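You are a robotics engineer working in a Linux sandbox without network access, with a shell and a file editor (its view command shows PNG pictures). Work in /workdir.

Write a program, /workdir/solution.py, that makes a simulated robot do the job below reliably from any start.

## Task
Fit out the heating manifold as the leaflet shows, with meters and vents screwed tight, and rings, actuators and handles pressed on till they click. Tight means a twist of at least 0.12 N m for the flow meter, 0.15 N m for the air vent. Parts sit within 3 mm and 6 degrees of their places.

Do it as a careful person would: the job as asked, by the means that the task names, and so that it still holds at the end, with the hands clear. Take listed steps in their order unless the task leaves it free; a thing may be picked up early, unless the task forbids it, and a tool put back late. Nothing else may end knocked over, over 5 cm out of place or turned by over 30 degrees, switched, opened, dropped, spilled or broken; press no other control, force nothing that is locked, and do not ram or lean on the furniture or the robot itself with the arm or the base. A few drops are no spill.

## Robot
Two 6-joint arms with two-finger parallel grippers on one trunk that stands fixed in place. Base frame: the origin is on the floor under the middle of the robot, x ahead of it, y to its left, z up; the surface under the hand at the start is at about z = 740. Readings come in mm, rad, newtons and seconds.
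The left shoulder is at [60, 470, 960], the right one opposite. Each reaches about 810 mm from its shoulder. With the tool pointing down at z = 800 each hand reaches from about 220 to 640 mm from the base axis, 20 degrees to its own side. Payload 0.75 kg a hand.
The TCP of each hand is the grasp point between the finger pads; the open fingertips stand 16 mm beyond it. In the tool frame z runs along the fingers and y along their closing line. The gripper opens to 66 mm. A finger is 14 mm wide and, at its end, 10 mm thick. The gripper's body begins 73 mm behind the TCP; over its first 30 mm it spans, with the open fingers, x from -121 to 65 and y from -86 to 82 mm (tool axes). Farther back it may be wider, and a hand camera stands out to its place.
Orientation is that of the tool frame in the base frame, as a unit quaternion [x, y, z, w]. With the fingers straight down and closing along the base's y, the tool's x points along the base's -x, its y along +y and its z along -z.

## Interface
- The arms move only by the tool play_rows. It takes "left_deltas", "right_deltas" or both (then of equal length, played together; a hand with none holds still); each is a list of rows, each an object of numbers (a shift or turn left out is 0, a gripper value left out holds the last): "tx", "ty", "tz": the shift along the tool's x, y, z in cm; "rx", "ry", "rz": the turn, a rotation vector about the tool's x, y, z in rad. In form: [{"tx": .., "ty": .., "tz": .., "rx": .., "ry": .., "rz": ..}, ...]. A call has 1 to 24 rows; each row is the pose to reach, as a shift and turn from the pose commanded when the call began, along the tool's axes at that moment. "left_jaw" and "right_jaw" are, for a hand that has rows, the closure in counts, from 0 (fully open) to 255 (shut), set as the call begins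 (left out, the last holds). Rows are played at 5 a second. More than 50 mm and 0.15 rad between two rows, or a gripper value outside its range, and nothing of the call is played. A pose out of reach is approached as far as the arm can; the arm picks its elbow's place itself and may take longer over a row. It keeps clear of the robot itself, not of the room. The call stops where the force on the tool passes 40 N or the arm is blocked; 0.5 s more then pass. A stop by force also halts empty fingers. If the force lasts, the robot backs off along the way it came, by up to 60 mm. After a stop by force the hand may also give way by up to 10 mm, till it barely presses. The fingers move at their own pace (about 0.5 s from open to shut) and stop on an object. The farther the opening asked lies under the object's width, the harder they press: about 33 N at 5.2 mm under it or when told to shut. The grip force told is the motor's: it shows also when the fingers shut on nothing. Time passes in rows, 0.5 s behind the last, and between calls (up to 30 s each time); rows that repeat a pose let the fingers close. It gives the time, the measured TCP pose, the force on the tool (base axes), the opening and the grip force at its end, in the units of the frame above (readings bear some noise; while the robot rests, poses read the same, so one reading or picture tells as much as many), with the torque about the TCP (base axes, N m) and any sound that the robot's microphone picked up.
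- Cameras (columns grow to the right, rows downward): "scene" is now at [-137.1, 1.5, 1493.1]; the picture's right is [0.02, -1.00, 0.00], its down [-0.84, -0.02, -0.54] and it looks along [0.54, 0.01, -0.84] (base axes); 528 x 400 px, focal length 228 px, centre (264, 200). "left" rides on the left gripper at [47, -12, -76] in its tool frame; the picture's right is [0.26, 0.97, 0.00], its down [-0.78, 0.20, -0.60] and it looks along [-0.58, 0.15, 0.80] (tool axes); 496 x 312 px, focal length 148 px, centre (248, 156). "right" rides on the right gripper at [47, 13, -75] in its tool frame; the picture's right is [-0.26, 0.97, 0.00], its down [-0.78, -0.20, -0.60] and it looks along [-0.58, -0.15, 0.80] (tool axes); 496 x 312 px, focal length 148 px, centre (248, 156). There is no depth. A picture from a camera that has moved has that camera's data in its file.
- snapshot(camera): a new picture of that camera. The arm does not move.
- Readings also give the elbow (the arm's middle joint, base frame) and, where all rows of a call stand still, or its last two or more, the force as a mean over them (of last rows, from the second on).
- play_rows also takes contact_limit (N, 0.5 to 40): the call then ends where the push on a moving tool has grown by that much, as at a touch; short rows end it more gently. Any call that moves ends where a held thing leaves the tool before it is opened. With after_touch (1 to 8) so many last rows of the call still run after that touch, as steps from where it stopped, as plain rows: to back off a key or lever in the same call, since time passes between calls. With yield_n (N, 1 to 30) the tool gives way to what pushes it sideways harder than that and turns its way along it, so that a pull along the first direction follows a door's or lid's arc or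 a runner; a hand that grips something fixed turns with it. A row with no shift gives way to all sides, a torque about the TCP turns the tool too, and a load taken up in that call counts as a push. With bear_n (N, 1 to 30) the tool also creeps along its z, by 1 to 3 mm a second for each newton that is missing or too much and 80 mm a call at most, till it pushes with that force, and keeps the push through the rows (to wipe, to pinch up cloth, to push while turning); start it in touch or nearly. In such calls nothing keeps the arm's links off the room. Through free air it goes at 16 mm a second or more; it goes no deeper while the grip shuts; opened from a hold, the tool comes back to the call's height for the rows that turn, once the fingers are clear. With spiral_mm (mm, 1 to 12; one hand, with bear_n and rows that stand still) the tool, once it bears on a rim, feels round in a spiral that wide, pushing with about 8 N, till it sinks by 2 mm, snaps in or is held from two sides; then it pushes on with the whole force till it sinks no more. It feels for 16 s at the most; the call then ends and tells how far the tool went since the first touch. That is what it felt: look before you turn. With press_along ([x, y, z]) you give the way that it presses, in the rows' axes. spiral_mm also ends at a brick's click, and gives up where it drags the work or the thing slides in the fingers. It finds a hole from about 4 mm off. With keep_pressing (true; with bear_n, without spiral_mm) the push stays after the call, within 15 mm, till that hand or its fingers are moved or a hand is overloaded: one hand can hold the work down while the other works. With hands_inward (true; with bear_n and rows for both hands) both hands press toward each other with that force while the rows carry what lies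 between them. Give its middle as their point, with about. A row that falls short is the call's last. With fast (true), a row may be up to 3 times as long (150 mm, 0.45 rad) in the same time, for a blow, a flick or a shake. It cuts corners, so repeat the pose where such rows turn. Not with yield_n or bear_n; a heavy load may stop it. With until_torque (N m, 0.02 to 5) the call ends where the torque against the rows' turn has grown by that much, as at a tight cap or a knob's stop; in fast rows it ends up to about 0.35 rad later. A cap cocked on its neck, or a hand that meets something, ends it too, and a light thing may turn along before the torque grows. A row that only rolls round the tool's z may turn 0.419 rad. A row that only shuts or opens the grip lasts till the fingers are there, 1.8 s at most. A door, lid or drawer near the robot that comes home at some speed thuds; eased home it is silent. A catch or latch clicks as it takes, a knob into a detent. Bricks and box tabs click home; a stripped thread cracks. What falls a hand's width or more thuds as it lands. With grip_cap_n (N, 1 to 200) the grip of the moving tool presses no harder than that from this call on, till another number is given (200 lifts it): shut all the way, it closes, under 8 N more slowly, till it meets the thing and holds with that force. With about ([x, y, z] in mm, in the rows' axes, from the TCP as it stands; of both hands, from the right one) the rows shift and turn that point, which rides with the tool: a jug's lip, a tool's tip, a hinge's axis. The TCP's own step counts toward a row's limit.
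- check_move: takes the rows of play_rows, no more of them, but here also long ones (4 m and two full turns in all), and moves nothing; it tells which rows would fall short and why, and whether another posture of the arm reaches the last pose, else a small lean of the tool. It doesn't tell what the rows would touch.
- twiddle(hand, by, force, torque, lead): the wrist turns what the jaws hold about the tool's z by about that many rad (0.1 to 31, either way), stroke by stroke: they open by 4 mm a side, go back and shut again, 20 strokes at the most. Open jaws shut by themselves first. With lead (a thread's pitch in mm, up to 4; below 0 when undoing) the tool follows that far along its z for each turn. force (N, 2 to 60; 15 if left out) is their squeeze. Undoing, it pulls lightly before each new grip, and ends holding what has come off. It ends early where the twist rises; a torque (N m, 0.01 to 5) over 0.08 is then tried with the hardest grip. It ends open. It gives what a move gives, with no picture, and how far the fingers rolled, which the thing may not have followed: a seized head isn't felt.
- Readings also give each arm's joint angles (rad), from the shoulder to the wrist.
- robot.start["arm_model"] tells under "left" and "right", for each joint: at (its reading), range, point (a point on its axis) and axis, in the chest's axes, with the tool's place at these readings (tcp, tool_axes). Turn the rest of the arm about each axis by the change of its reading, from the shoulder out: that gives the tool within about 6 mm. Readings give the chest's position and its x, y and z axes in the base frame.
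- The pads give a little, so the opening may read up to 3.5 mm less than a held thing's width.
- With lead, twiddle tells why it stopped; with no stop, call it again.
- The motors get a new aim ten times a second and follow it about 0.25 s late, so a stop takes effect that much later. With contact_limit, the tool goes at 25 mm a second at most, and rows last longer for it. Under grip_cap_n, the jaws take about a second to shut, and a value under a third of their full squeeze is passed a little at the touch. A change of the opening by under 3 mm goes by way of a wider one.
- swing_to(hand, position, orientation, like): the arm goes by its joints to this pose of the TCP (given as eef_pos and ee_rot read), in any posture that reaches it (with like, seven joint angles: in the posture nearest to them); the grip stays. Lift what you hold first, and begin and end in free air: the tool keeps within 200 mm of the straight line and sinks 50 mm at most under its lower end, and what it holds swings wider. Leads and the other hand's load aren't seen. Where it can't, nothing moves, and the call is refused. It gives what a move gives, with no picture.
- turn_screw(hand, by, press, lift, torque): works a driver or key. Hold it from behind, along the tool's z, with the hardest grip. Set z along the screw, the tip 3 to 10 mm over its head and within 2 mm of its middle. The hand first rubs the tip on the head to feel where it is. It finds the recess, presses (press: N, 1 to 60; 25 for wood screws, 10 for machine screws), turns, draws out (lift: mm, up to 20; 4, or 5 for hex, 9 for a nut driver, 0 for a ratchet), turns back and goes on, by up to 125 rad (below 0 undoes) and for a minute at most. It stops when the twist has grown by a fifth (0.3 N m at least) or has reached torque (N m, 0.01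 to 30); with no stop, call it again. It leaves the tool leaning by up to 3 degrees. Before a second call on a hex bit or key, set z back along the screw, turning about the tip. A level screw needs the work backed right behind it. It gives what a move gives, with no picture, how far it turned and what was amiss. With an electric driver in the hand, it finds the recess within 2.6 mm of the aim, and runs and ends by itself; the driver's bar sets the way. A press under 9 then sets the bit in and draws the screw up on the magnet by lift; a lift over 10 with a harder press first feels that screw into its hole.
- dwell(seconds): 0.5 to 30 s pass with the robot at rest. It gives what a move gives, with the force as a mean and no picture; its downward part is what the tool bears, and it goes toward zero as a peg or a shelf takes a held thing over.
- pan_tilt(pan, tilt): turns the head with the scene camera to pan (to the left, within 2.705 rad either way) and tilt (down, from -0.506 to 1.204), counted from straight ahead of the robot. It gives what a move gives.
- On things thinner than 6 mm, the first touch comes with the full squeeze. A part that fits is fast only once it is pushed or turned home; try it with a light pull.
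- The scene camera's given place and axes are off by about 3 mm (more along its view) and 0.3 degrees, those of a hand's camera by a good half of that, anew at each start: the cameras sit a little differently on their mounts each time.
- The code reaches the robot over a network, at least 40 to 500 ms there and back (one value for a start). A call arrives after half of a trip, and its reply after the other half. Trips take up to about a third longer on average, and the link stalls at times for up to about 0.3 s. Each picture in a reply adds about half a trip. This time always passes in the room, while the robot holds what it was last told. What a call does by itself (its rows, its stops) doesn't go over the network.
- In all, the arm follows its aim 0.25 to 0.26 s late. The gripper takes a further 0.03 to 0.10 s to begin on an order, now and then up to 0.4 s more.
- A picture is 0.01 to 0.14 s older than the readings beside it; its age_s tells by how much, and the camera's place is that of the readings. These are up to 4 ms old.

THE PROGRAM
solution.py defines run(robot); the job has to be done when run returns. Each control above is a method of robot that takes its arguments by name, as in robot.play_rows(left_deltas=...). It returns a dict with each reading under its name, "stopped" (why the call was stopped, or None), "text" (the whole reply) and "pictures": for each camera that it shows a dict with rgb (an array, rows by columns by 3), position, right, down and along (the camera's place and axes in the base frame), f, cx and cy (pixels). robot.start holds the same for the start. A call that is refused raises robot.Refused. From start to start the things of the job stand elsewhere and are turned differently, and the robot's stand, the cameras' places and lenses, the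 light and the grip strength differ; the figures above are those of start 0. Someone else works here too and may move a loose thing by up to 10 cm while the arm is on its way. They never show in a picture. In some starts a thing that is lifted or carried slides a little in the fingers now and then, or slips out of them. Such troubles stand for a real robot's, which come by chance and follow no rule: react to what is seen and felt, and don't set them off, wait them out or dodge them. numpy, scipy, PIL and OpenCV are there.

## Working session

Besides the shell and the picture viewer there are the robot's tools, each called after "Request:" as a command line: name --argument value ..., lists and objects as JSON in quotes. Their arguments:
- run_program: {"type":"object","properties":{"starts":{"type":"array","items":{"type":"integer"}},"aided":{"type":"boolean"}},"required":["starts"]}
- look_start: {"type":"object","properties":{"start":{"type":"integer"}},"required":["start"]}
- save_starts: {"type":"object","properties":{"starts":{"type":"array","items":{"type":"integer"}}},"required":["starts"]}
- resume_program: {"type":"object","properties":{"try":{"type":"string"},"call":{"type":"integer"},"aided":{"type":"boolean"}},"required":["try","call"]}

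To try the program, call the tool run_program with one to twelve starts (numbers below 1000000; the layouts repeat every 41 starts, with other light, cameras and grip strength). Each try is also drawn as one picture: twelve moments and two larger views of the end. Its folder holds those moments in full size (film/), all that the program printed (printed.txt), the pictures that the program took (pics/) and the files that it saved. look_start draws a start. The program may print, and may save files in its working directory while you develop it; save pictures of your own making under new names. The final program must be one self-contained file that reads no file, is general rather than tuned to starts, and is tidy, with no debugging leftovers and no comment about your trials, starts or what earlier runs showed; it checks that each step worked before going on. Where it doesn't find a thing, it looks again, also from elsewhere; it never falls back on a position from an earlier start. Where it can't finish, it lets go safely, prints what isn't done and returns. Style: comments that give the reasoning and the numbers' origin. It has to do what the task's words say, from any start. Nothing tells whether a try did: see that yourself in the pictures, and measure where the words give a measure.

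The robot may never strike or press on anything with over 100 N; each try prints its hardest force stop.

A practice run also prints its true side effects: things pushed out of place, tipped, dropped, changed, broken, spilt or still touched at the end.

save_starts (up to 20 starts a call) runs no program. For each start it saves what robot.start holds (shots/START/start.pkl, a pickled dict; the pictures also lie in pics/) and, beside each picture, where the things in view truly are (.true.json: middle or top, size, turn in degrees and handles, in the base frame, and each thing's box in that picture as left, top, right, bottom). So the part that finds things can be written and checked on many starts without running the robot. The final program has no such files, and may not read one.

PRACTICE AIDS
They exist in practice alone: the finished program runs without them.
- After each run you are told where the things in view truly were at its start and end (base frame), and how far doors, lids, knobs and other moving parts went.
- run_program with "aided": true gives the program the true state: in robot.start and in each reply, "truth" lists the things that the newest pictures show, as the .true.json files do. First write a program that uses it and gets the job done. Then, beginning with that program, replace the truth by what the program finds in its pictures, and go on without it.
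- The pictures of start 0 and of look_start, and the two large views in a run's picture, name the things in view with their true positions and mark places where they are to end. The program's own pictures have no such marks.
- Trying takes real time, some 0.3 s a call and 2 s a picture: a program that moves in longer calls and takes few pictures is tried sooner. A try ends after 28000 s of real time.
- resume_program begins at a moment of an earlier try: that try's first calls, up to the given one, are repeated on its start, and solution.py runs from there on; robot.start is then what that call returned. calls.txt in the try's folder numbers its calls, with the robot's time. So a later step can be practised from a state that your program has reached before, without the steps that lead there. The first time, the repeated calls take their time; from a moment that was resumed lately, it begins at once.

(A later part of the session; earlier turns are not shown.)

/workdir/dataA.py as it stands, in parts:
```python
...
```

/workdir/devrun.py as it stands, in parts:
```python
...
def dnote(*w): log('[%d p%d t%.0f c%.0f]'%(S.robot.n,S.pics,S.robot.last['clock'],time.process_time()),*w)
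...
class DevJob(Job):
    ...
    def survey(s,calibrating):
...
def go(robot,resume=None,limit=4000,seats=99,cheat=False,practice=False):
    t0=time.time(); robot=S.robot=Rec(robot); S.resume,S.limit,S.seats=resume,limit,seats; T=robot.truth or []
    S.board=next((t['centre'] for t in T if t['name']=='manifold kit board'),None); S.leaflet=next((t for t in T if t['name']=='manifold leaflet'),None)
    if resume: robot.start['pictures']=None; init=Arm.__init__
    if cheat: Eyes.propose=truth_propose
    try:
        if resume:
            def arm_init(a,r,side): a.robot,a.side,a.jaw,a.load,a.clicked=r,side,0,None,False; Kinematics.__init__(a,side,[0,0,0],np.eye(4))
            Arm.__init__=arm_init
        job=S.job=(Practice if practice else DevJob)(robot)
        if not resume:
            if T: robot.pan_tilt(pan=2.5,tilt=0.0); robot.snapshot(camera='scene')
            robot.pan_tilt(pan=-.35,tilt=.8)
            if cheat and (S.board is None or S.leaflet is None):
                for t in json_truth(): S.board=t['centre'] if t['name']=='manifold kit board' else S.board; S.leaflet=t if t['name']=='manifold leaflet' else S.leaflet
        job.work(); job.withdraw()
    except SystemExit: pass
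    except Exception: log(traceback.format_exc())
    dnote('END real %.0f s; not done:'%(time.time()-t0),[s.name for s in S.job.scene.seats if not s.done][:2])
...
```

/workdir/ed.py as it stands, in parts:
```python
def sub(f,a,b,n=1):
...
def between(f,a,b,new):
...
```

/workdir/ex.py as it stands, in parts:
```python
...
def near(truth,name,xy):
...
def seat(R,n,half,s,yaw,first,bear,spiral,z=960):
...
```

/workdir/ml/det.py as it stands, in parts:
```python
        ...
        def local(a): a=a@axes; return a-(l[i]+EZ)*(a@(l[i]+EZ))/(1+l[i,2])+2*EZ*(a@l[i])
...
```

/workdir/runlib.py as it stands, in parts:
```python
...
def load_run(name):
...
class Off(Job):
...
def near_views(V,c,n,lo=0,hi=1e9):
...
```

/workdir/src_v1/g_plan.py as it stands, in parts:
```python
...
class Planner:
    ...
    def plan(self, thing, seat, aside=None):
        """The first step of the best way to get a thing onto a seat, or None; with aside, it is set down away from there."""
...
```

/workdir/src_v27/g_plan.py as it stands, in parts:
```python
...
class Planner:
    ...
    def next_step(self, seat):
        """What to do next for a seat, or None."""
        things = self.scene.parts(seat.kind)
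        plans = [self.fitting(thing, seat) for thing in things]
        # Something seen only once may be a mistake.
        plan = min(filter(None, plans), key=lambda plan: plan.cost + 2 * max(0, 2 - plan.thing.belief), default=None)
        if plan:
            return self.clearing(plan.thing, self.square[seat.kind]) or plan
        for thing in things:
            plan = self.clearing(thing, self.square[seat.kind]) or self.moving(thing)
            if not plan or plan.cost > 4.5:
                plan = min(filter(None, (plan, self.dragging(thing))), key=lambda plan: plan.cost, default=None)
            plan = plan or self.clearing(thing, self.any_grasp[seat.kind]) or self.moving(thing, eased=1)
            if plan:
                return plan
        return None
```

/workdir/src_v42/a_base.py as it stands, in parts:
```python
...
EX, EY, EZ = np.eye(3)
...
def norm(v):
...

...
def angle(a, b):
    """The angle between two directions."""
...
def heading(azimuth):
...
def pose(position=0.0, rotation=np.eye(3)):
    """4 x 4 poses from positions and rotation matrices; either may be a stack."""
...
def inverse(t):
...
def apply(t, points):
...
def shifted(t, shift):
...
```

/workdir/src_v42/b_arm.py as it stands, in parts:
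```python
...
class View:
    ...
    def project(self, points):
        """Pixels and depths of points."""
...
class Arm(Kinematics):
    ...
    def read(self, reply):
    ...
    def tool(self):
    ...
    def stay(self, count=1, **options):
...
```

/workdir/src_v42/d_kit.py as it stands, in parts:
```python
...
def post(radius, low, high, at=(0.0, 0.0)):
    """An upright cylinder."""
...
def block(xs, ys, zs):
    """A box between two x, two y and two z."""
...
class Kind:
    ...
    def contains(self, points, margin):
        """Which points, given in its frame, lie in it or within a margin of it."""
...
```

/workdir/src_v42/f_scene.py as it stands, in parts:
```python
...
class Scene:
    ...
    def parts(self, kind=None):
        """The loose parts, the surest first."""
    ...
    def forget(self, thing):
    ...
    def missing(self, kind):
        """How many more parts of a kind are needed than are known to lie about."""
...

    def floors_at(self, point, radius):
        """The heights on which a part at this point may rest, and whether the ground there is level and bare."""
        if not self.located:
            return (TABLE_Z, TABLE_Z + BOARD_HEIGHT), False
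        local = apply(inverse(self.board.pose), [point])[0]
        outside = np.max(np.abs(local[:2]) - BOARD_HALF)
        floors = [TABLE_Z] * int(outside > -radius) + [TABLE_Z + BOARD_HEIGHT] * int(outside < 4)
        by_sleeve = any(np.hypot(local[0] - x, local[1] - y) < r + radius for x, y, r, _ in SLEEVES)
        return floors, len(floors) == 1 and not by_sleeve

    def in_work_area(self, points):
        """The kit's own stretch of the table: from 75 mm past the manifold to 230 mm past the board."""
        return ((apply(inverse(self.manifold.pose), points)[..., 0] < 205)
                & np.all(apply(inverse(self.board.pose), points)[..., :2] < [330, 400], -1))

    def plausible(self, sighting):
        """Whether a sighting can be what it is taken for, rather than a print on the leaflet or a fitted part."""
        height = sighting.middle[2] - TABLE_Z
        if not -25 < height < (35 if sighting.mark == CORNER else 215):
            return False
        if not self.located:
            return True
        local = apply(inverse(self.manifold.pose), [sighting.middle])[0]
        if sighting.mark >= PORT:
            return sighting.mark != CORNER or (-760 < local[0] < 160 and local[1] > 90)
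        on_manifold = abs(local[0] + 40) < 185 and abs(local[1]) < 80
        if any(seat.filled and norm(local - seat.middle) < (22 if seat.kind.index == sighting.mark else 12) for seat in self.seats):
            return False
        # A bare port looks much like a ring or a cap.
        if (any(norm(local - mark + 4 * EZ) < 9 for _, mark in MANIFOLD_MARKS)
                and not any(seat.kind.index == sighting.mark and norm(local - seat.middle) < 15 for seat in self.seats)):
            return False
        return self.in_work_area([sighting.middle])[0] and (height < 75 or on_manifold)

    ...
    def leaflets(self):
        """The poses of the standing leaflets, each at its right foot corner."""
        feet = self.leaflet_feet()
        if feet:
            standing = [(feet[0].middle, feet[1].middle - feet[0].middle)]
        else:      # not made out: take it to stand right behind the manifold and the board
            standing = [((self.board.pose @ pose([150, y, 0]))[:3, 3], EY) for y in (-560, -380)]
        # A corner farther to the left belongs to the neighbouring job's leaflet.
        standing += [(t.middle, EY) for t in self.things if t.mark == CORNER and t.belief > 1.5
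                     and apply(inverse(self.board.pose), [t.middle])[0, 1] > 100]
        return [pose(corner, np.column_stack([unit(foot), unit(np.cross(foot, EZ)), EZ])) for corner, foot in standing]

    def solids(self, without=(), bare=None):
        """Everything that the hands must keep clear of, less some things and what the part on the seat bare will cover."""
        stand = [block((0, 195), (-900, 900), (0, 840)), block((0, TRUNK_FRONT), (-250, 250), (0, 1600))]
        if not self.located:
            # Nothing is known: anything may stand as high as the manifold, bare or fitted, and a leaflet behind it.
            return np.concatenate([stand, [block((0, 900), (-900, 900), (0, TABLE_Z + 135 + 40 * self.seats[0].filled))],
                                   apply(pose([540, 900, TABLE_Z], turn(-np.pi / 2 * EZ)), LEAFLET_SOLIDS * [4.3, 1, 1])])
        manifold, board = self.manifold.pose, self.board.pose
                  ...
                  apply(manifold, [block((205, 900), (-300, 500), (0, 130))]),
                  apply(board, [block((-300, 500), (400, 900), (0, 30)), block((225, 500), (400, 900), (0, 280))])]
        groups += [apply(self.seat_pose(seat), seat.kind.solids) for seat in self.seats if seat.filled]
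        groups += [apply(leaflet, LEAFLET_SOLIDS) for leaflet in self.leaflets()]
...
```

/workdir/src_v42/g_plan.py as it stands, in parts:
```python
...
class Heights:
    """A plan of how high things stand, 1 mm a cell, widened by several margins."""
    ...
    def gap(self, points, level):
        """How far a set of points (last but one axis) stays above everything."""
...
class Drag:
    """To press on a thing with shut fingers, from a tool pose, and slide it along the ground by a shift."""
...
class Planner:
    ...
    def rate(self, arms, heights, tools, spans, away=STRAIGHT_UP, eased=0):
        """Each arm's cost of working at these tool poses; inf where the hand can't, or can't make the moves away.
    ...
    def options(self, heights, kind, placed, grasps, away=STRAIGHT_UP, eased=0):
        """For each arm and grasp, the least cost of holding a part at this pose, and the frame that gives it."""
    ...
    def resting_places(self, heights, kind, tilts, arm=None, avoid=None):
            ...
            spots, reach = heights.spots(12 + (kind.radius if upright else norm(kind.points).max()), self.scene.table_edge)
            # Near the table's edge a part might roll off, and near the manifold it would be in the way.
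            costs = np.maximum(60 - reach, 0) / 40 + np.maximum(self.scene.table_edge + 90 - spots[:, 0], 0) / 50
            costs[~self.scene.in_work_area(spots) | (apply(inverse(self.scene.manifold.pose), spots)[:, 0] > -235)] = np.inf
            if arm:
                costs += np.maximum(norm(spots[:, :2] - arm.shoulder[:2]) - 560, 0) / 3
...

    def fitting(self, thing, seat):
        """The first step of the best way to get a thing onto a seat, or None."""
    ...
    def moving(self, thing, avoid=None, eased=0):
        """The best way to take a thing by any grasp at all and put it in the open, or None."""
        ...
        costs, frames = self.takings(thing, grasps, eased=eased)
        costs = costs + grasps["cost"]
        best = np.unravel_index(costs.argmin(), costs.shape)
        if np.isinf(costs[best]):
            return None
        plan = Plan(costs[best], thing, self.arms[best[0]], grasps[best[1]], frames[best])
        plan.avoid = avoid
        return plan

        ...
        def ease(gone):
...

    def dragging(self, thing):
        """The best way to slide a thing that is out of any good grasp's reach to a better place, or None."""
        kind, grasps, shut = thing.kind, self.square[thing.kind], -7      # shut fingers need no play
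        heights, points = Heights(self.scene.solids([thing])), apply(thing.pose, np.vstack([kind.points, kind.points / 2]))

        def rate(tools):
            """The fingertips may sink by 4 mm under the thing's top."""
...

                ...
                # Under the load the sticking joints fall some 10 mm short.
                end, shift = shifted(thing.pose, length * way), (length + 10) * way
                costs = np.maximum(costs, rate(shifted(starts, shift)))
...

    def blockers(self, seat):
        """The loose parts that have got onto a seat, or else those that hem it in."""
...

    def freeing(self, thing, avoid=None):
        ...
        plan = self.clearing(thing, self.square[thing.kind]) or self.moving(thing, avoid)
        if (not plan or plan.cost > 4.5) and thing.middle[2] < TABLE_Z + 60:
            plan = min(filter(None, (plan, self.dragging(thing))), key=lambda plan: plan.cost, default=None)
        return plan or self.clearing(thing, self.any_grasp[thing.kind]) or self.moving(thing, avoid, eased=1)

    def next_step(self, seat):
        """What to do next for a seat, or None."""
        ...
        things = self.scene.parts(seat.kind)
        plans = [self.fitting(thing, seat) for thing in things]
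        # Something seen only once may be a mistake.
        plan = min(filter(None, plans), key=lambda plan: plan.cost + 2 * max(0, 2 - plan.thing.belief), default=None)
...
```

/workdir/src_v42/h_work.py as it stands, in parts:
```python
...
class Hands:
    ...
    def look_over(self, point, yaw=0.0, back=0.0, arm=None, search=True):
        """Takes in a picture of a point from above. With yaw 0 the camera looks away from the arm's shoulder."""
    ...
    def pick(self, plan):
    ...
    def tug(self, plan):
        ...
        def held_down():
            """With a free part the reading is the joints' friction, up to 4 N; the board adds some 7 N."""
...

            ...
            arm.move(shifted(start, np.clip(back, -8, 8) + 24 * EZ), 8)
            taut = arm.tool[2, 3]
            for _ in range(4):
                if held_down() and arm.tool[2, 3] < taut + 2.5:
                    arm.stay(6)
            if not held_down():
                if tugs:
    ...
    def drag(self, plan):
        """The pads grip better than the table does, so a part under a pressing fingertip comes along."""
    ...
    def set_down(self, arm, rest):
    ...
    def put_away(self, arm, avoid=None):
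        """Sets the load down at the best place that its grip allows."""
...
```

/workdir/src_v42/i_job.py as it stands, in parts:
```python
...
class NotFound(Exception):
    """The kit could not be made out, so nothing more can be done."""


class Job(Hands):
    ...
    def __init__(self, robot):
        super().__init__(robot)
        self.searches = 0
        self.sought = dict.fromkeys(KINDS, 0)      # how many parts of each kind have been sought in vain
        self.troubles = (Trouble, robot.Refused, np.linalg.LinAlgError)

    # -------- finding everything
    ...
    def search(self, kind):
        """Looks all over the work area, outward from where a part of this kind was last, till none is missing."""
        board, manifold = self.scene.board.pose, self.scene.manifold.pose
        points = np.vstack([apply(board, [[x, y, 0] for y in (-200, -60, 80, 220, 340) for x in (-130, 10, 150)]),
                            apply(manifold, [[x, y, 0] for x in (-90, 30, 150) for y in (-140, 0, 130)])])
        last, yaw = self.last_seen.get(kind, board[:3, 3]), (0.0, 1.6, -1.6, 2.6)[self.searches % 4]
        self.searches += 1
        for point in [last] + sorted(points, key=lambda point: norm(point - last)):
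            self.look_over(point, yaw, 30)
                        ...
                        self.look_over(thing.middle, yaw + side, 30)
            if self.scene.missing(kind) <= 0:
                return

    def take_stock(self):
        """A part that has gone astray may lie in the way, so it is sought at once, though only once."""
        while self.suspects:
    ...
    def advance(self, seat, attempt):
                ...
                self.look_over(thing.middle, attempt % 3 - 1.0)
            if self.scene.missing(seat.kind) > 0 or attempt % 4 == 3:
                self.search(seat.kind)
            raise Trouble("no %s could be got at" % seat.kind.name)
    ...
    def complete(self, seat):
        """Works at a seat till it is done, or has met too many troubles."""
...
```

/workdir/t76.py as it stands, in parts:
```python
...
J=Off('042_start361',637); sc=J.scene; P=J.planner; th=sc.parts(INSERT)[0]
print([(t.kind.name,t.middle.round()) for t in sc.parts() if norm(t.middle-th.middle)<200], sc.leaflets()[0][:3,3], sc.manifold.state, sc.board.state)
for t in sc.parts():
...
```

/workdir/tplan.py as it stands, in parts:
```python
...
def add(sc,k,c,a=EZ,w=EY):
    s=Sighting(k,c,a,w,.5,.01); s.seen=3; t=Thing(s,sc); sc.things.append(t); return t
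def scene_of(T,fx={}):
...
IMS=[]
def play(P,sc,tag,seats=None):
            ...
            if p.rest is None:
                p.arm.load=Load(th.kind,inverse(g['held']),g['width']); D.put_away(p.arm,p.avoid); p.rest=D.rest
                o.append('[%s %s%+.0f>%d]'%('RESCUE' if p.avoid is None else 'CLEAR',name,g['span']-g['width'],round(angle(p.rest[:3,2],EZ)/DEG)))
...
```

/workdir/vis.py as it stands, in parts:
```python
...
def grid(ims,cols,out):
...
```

```bash
cd /workdir && tail -n +51 tplan.py; cat > e43.py <<'E'
from ed import *
# wedged parts
sub(F,'''    def floors_at(self''','''    def wedged(self, thing):
        """Whether a part has got jammed over the wall of one of the board's sleeves."""
        walls = np.vstack([post(radius, 22, 22, (x, y)) for x, y, radius, _ in SLEEVES])
        return thing.kind.contains(apply(inverse(thing.pose) @ self.board.pose, walls), -4.5).any()

    def floors_at(self''')
sub(G,'''        costs = costs + grasps["cost"]
        best = np.unravel_index(costs.argmin(), costs.shape)
''','''        costs = costs + grasps["cost"]
        if self.scene.wedged(thing):
            # The fingers will slide on it, so they go straight down and as deep as they can.
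            tools = frames @ grasps["tool"]
            costs = costs + 0.4 * (tools[..., 2, 3] - thing.middle[2]) + 6 * angle(tools[..., :3, 2], -EZ)
        best = np.unravel_index(costs.argmin(), costs.shape)
''')
sub(G,'''    def dragging(self, thing):
        """The best way to slide a thing that is out of any good grasp's reach to a better place, or None."""
        kind, grasps, shut = thing.kind, self.square[thing.kind], -7      # shut fingers need no play
        heights, points = Heights(self.scene.solids([thing])), apply(thing.pose, np.vstack([kind.points, kind.points / 2]))
''','''    def ease(self, heights, thing, shift):
        """The least cost of taking a thing if it lay so far from where it does."""
        grasps = self.square[thing.kind]
        return (self.options(heights, thing.kind, shifted(thing.pose, shift), grasps)[0] + grasps["cost"]).min()

    def dragging(self, thing, haven=None):
        """The best way to slide a thing to where it can be taken, or else toward the shift haven; None if there is none."""
        kind, shut = thing.kind, -7      # shut fingers need no play
        if thing.middle[2] > TABLE_Z + 60 or self.scene.wedged(thing):
            return None
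        heights, points = Heights(self.scene.solids([thing])), apply(thing.pose, np.vstack([kind.points, kind.points / 2]))
''')
between(G,'''                end, shift = shifted(thing.pose, length * way), (length + 10) * way''','''    def blockers(self''','''                shift = (length + 10) * way
                costs = np.maximum(costs, rate(shifted(starts, shift)))
                brink = shift[0] < 0 and points[:, 0].min() + shift[0] < self.scene.table_edge + (15 if kind.winged else 30)
                if brink or heights.gap(points + length * way, 0) < -3 or np.isinf(costs).all():
                    break
                if haven is None:
                    onward = self.ease(heights, thing, length * way)
                else:
                    onward = np.interp(norm(haven - length * way), [0, norm(haven)], [0, 30], right=np.inf)
                k, i = np.unravel_index((costs + tipping).argmin(), costs.shape)
                if np.isfinite(onward):
                    drags.append(Drag(3 + (costs[k, i] + tipping[i] + onward) / 2, thing, self.arms[k], starts[i], shift))
        return min(drags, key=lambda drag: drag.cost, default=None)

    def herding(self, thing):
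        """A step toward the nearest place where a thing could be taken: other parts leave the way there, then it is slid along."""
        heights, points = Heights(self.scene.solids(self.scene.parts())), apply(thing.pose, thing.kind.points)
        shifts = (reach * heading(azimuth) for reach in range(20, 240, 20) for azimuth in np.arange(0, 2 * np.pi, 20 / reach))
        haven = next((s for s in shifts if heights.gap(points + s, 2) > -3 and self.ease(heights, thing, s) < self.EASY), None)
        if haven is None:
            return None
        way = np.linspace(thing.middle, thing.middle + haven, 9)
        others = [t for t in self.scene.parts() if t is not thing and norm(way - t.middle).min() < 70]
        return next(filter(None, (self.moving(other, thing.middle) for other in others)), None) or self.dragging(thing, haven)

''')
sub(G,'''        if (not plan or plan.cost > 4.5) and thing.middle[2] < TABLE_Z + 60:
''','''        if not plan or plan.cost > 4.5:
''')
sub(G,'''or self.moving(thing, avoid, eased=1)
''','''or self.moving(thing, avoid, eased=1) or self.herding(thing)
''')
sub(G,'''        plans = [self.fitting(thing, seat) for thing in things]
''','''        plans = [self.fitting(thing, seat) for thing in things if not self.scene.wedged(thing)]
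''')
E
cat ed.py; python e43.py; sed -n '/def dragging/,/def blockers/p' src/g_plan.py | tail -42 | head -28
```

```text
                o.append('[%s %s%+.0f>%d]'%('RESCUE' if p.avoid is None else 'CLEAR',name,g['span']-g['width'],round(angle(p.rest[:3,2],EZ)/DEG)))
            else: o.append(name+'>%d'%round(angle(p.rest[:3,2],EZ)/DEG) if p.cost>7.5 or angle(p.rest[:3,2],EZ)>.1 else '>')
            add(sc,th.mark,p.rest[:3,3],p.rest[:3,2],p.rest[:3,1])
        else: o.append('LOOP')
        seat.filled=True
    return ''.join(x if len(x)==1 else ' '+x+' ' for x in o)
if __name__=='__main__':
    P=None
    for s in map(int,sys.argv[1:]):
        arms,T=truth(s); sc=scene_of(T,FIX[s]); t0=time.process_time()
        if P is None: P=Planner(sc,arms); print({k.name:(len(P.square[k]),len(g)) for k,g in P.any_grasp.items()},time.process_time()-t0)
        P.scene,P.arms=sc,arms; o=play(P,sc,str(s))
        print(s,sc.board.state[:2],'%.0fs'%(time.process_time()-t0),o,flush=True)
        if IMS: grid(IMS,5,'v/fail.png')
def sub(f,a,b,n=1):
    s=open(f).read(); assert s.count(a)==n,(f,a,s.count(a)); open(f,'w').write(s.replace(a,b))
def between(f,a,b,new):
    s=open(f).read(); assert s.count(a)==1,(f,a,s.count(a)); i=s.index(a); j=s.index(b,i); open(f,'w').write(s[:i]+new+s[j:])
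A,B,C,D,E,F,G,H,I=('/workdir/src/%s.py'%n for n in('a_base','b_arm','c_calib','d_kit','e_net','f_scene','g_plan','h_work','i_job'))
        # The fingertips' lowest corner is set on the thing's top; the nearer to its middle, the less it tips.
        tools = np.array([pointing_down(0 * EZ, yaw * DEG, lean * DEG * heading(azimuth * DEG)) for yaw in range(0, 360, 10)
                          for lean in range(0, 57, 7) for azimuth in range(0, 360, 12 if lean else 360)])
        corners = finger_points(tools, shut)
        lowness = np.exp(corners[..., 2:].min(1, keepdims=True) - corners[..., 2:])
        tools = shifted(tools, -(lowness * corners).sum(1) / lowness.sum(1))
        top = points[points[:, 2] > points[:, 2].max() - 1]
        asides = np.unique(np.round(np.multiply.outer([0, 0.3, 0.5, 0.7], top[::len(top) // 6 + 1] - top.mean(0)).reshape(-1, 3) / 5), axis=0) * 5
        starts = np.concatenate([shifted(tools, top.mean(0) + aside) for aside in asides])
        tipping = np.repeat(0.01 * norm(asides) ** 2, len(tools))
        best = np.argsort(np.concatenate([rate(batch).min(0) for batch in np.split(starts, len(asides))]) + tipping)[:300]
        starts, tipping, drags = starts[best], tipping[best], []
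        for way in heading(np.arange(0, 360, 20) * DEG):
            costs = rate(starts)
            for length in range(15, 121, 15):
                # Under the load the sticking joints fall some 10 mm short.
                shift = (length + 10) * way
                costs = np.maximum(costs, rate(shifted(starts, shift)))
                brink = shift[0] < 0 and points[:, 0].min() + shift[0] < self.scene.table_edge + (15 if kind.winged else 30)
                if brink or heights.gap(points + length * way, 0) < -3 or np.isinf(costs).all():
                    break
                if haven is None:
                    onward = self.ease(heights, thing, length * way)
                else:
                    onward = np.interp(norm(haven - length * way), [0, norm(haven)], [0, 30], right=np.inf)
                k, i = np.unravel_index((costs + tipping).argmin(), costs.shape)
                if np.isfinite(onward):
                    drags.append(Drag(3 + (costs[k, i] + tipping[i] + onward) / 2, thing, self.arms[k], starts[i], shift))
```

```bash
cd /workdir && sed -i "s/g\['width'\]); D.put_away/g['width'],5); D.put_away/; s/t=Thing(s,sc); sc.things.append(t); return t/t=Thing(s,sc,5*np.asarray(a)); t.belief=3; sc.things.append(t); return t/" tplan.py && cat > t77.py <<'E'
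from tplan import *
import f_scene,e_net
f_scene.Eyes=lambda:None
J=Off(sys.argv[1],int(sys.argv[2])); sc=J.scene; t0=time.process_time()
print(play(J.planner,sc,'x',[s for s in sc.seats if not s.filled]),time.process_time()-t0)
if IMS: grid(IMS,5,'v/fail.png')
E
python t77.py 042_start361 637; python t77.py 034_start137 1187;  python t77.py 042_start364 1276
```

```text
 [CLEAR tuatL32:0.7+0>0]  [DRAG valve insert [-31.  26.   0.] [ 0.4 -0.1 -0.9] 15.6]  [DRAG valve insert [-80.  29.   0.] [ 0.4 -0.1 -0.9] 6.7]  inseL48:10.1>0 >.>.>.>.>.>....... 19.542952423
 [DRAG red handle [-17.  98.   0.] [-0.2  0.  -1. ] 4.3]  handL88:11.7>90 >. et cL40:3.8. . 4.8297962100000005
 [RESCUE et cL0:3.2+0>0] . 0.5164722529999999
```

```bash
cd /workdir && (timeout 560 python tplan.py $(seq 100 120) > /tmp/p1.txt 2>&1 &  timeout 560 python tplan.py $(seq 121 140) > /tmp/p2.txt 2>&1; wait); cat /tmp/p1.txt /tmp/p2.txt | grep -v "^{" | sed -E 's/ [a-zA-Z ]{2,4}[LR][0-9]+:[3-7]\.[0-9](\.|>[0-9]+) / /g; s/\[CLEAR[^]]*\]/C/g; s/ +/ /g; s/\.\.+/../g' | cut -c1-260
```

```text
100 [401.5 95. ] 38s .>. [RESCUE metR104:1.8+0>104] metL104:10.9>95 >..>.>.>.>.>..>.>.>.>..>.>. .
101 [401.5 95. ] 34s ..>.>.>.>..>.>..>. .. r veR112:8.0>87 .. [DRAG red handle [-38. -14. 0.] [ 0. 0. -1.] 3.8] >. .
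102 [451.5 45. ] 24s ..>.>.>.>.>.>.>..>.>..>. >.
103 [501.5 145. ] 37s ..>.>.>.>.>.>.>.>.>.>.>.>.. [DRAG blue handle [-25. 0. 0.] [ 0.8 0. -0.6] 20.1] [DRAG blue handle [-100. 0. 0.] [ 0.7 -0.2 -0.7] 11.4] [DRAG blue handle [-94. -34. 0.] [ 0.2 -0.5 -0.8] 4.8] >.. et cL56:8.5>90 .
104 [451.5 95. ] 21s ..>.>.>..>.>..>.>..>..>..>. .
105 [451.5 145. ] 18s ..>..>.. C >..>.>..>. .
106 [451.5 145. ] 27s >.>. C metR96:12.3>95 >.>. C .>.>.>.>.>.. . .>. .
107 [501.5 95. ] 29s .>.>..>. C >..>.>.>.>.>..>. [DRAG red handle [-130. 0. 0.] [ 0.6 -0.1 -0.8] 4.7] . et cL48:8.5>90 . 
108 [451.5 145. ] 29s .>.>.>.>.>.>.>.>.>.>.>..>.. 
109 [451.5 -5. ] 26s .>.>..>.>.>.>..>.>..>. handR96:12.3>90 >..
110 [501.5 95. ] 30s .>.>..>.>.>.>.>.>..>.>..>. et cL40:8.4>90 . 
111 [501.5 195. ] 35s >.>.>.>.>. C C C >.>.>.>.>.>.>.>.>.>..>. .
112 [451.5 145. ] 23s ..>..>.>.>.>.>..>.>..>.. [RESCUE handL90:2.8+0>90] >..
113 [451.5 95. ] 30s .>.>.>.>.>..>. inseL80:9.4>81 >.>.>.>..>. .
114 [451.5 -5. ] 25s ..>..>.>..>.>..>.>.. .>. [RESCUE handR90:2.8+0>90] >.>..
115 [451.5 145. ] 41s >.>.>..>.>.>. inseL72:10.3>81 >. C [DRAG valve insert [-27. 48. 0.] [ 0. 0.5 -0.9] 15.4] [DRAG valve insert [-130. 0. 0.] [ 0.5 -0.1 -0.9] 5.1] >.>.>.>.>.>..
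116 [501.5 45. ] 27s .>. .>.>.>.>. C inseL112:11.1>81 >.>.>.>..>. >.
117 [451.5 95. ] 26s >.>.>..>..>..>.>.. handR88:12.3>90 >.>. .
118 [451.5 95. ] 26s .>.>..>.>.>.>..>.>..>. [DRAG blue handle [-130. 0. 0.] [ 0.4 -0.1 -0.9] 4.2] .>. [RESCUE et cL0:3.1+0>0] .
121 [451.5 145. ] 33s .. .>.>. C [DRAG lock ring [-130. 0. 0.] [ 0.5 0. -0.9] 4.7] .>.>.>..>.>..>.. [RESCUE handR90:2.6+0>90] handL88:11.5>90 >.>. .
122 [451.5 95. ] 34s .>.>..>.>.>.>.>.>.>.>..>.. handL104:11.8>90 >. .
123 [451.5 45. ] 25s ..>.>.>.>.>.>.>.>..>..> .
124 [451.5 145. ] 25s .>.>..>..>.>.>.>.>.. . 
125 [451.5 145. ] 26s .>.>..>.>.>.>.>..>..>.. .>. .
Traceback (most recent call last):
 File "/workdir/tplan.py", line 60, in <module>
 arms,T=truth(s); sc=scene_of(T,FIX[s]); t0=time.process_time()
 ~~~~~^^^
 File "/workdir/tplan.py", line 25, in truth
 D=pickle.load(open('/workdir/data/A%d.pkl'%s,'rb')); T=[]
 ~~~~^^^^^^^^^^^^^^^^^^^^^^^^^^^^^^^^
FileNotFoundError: [Errno 2] No such file or directory: '/workdir/data/A126.pkl'
```

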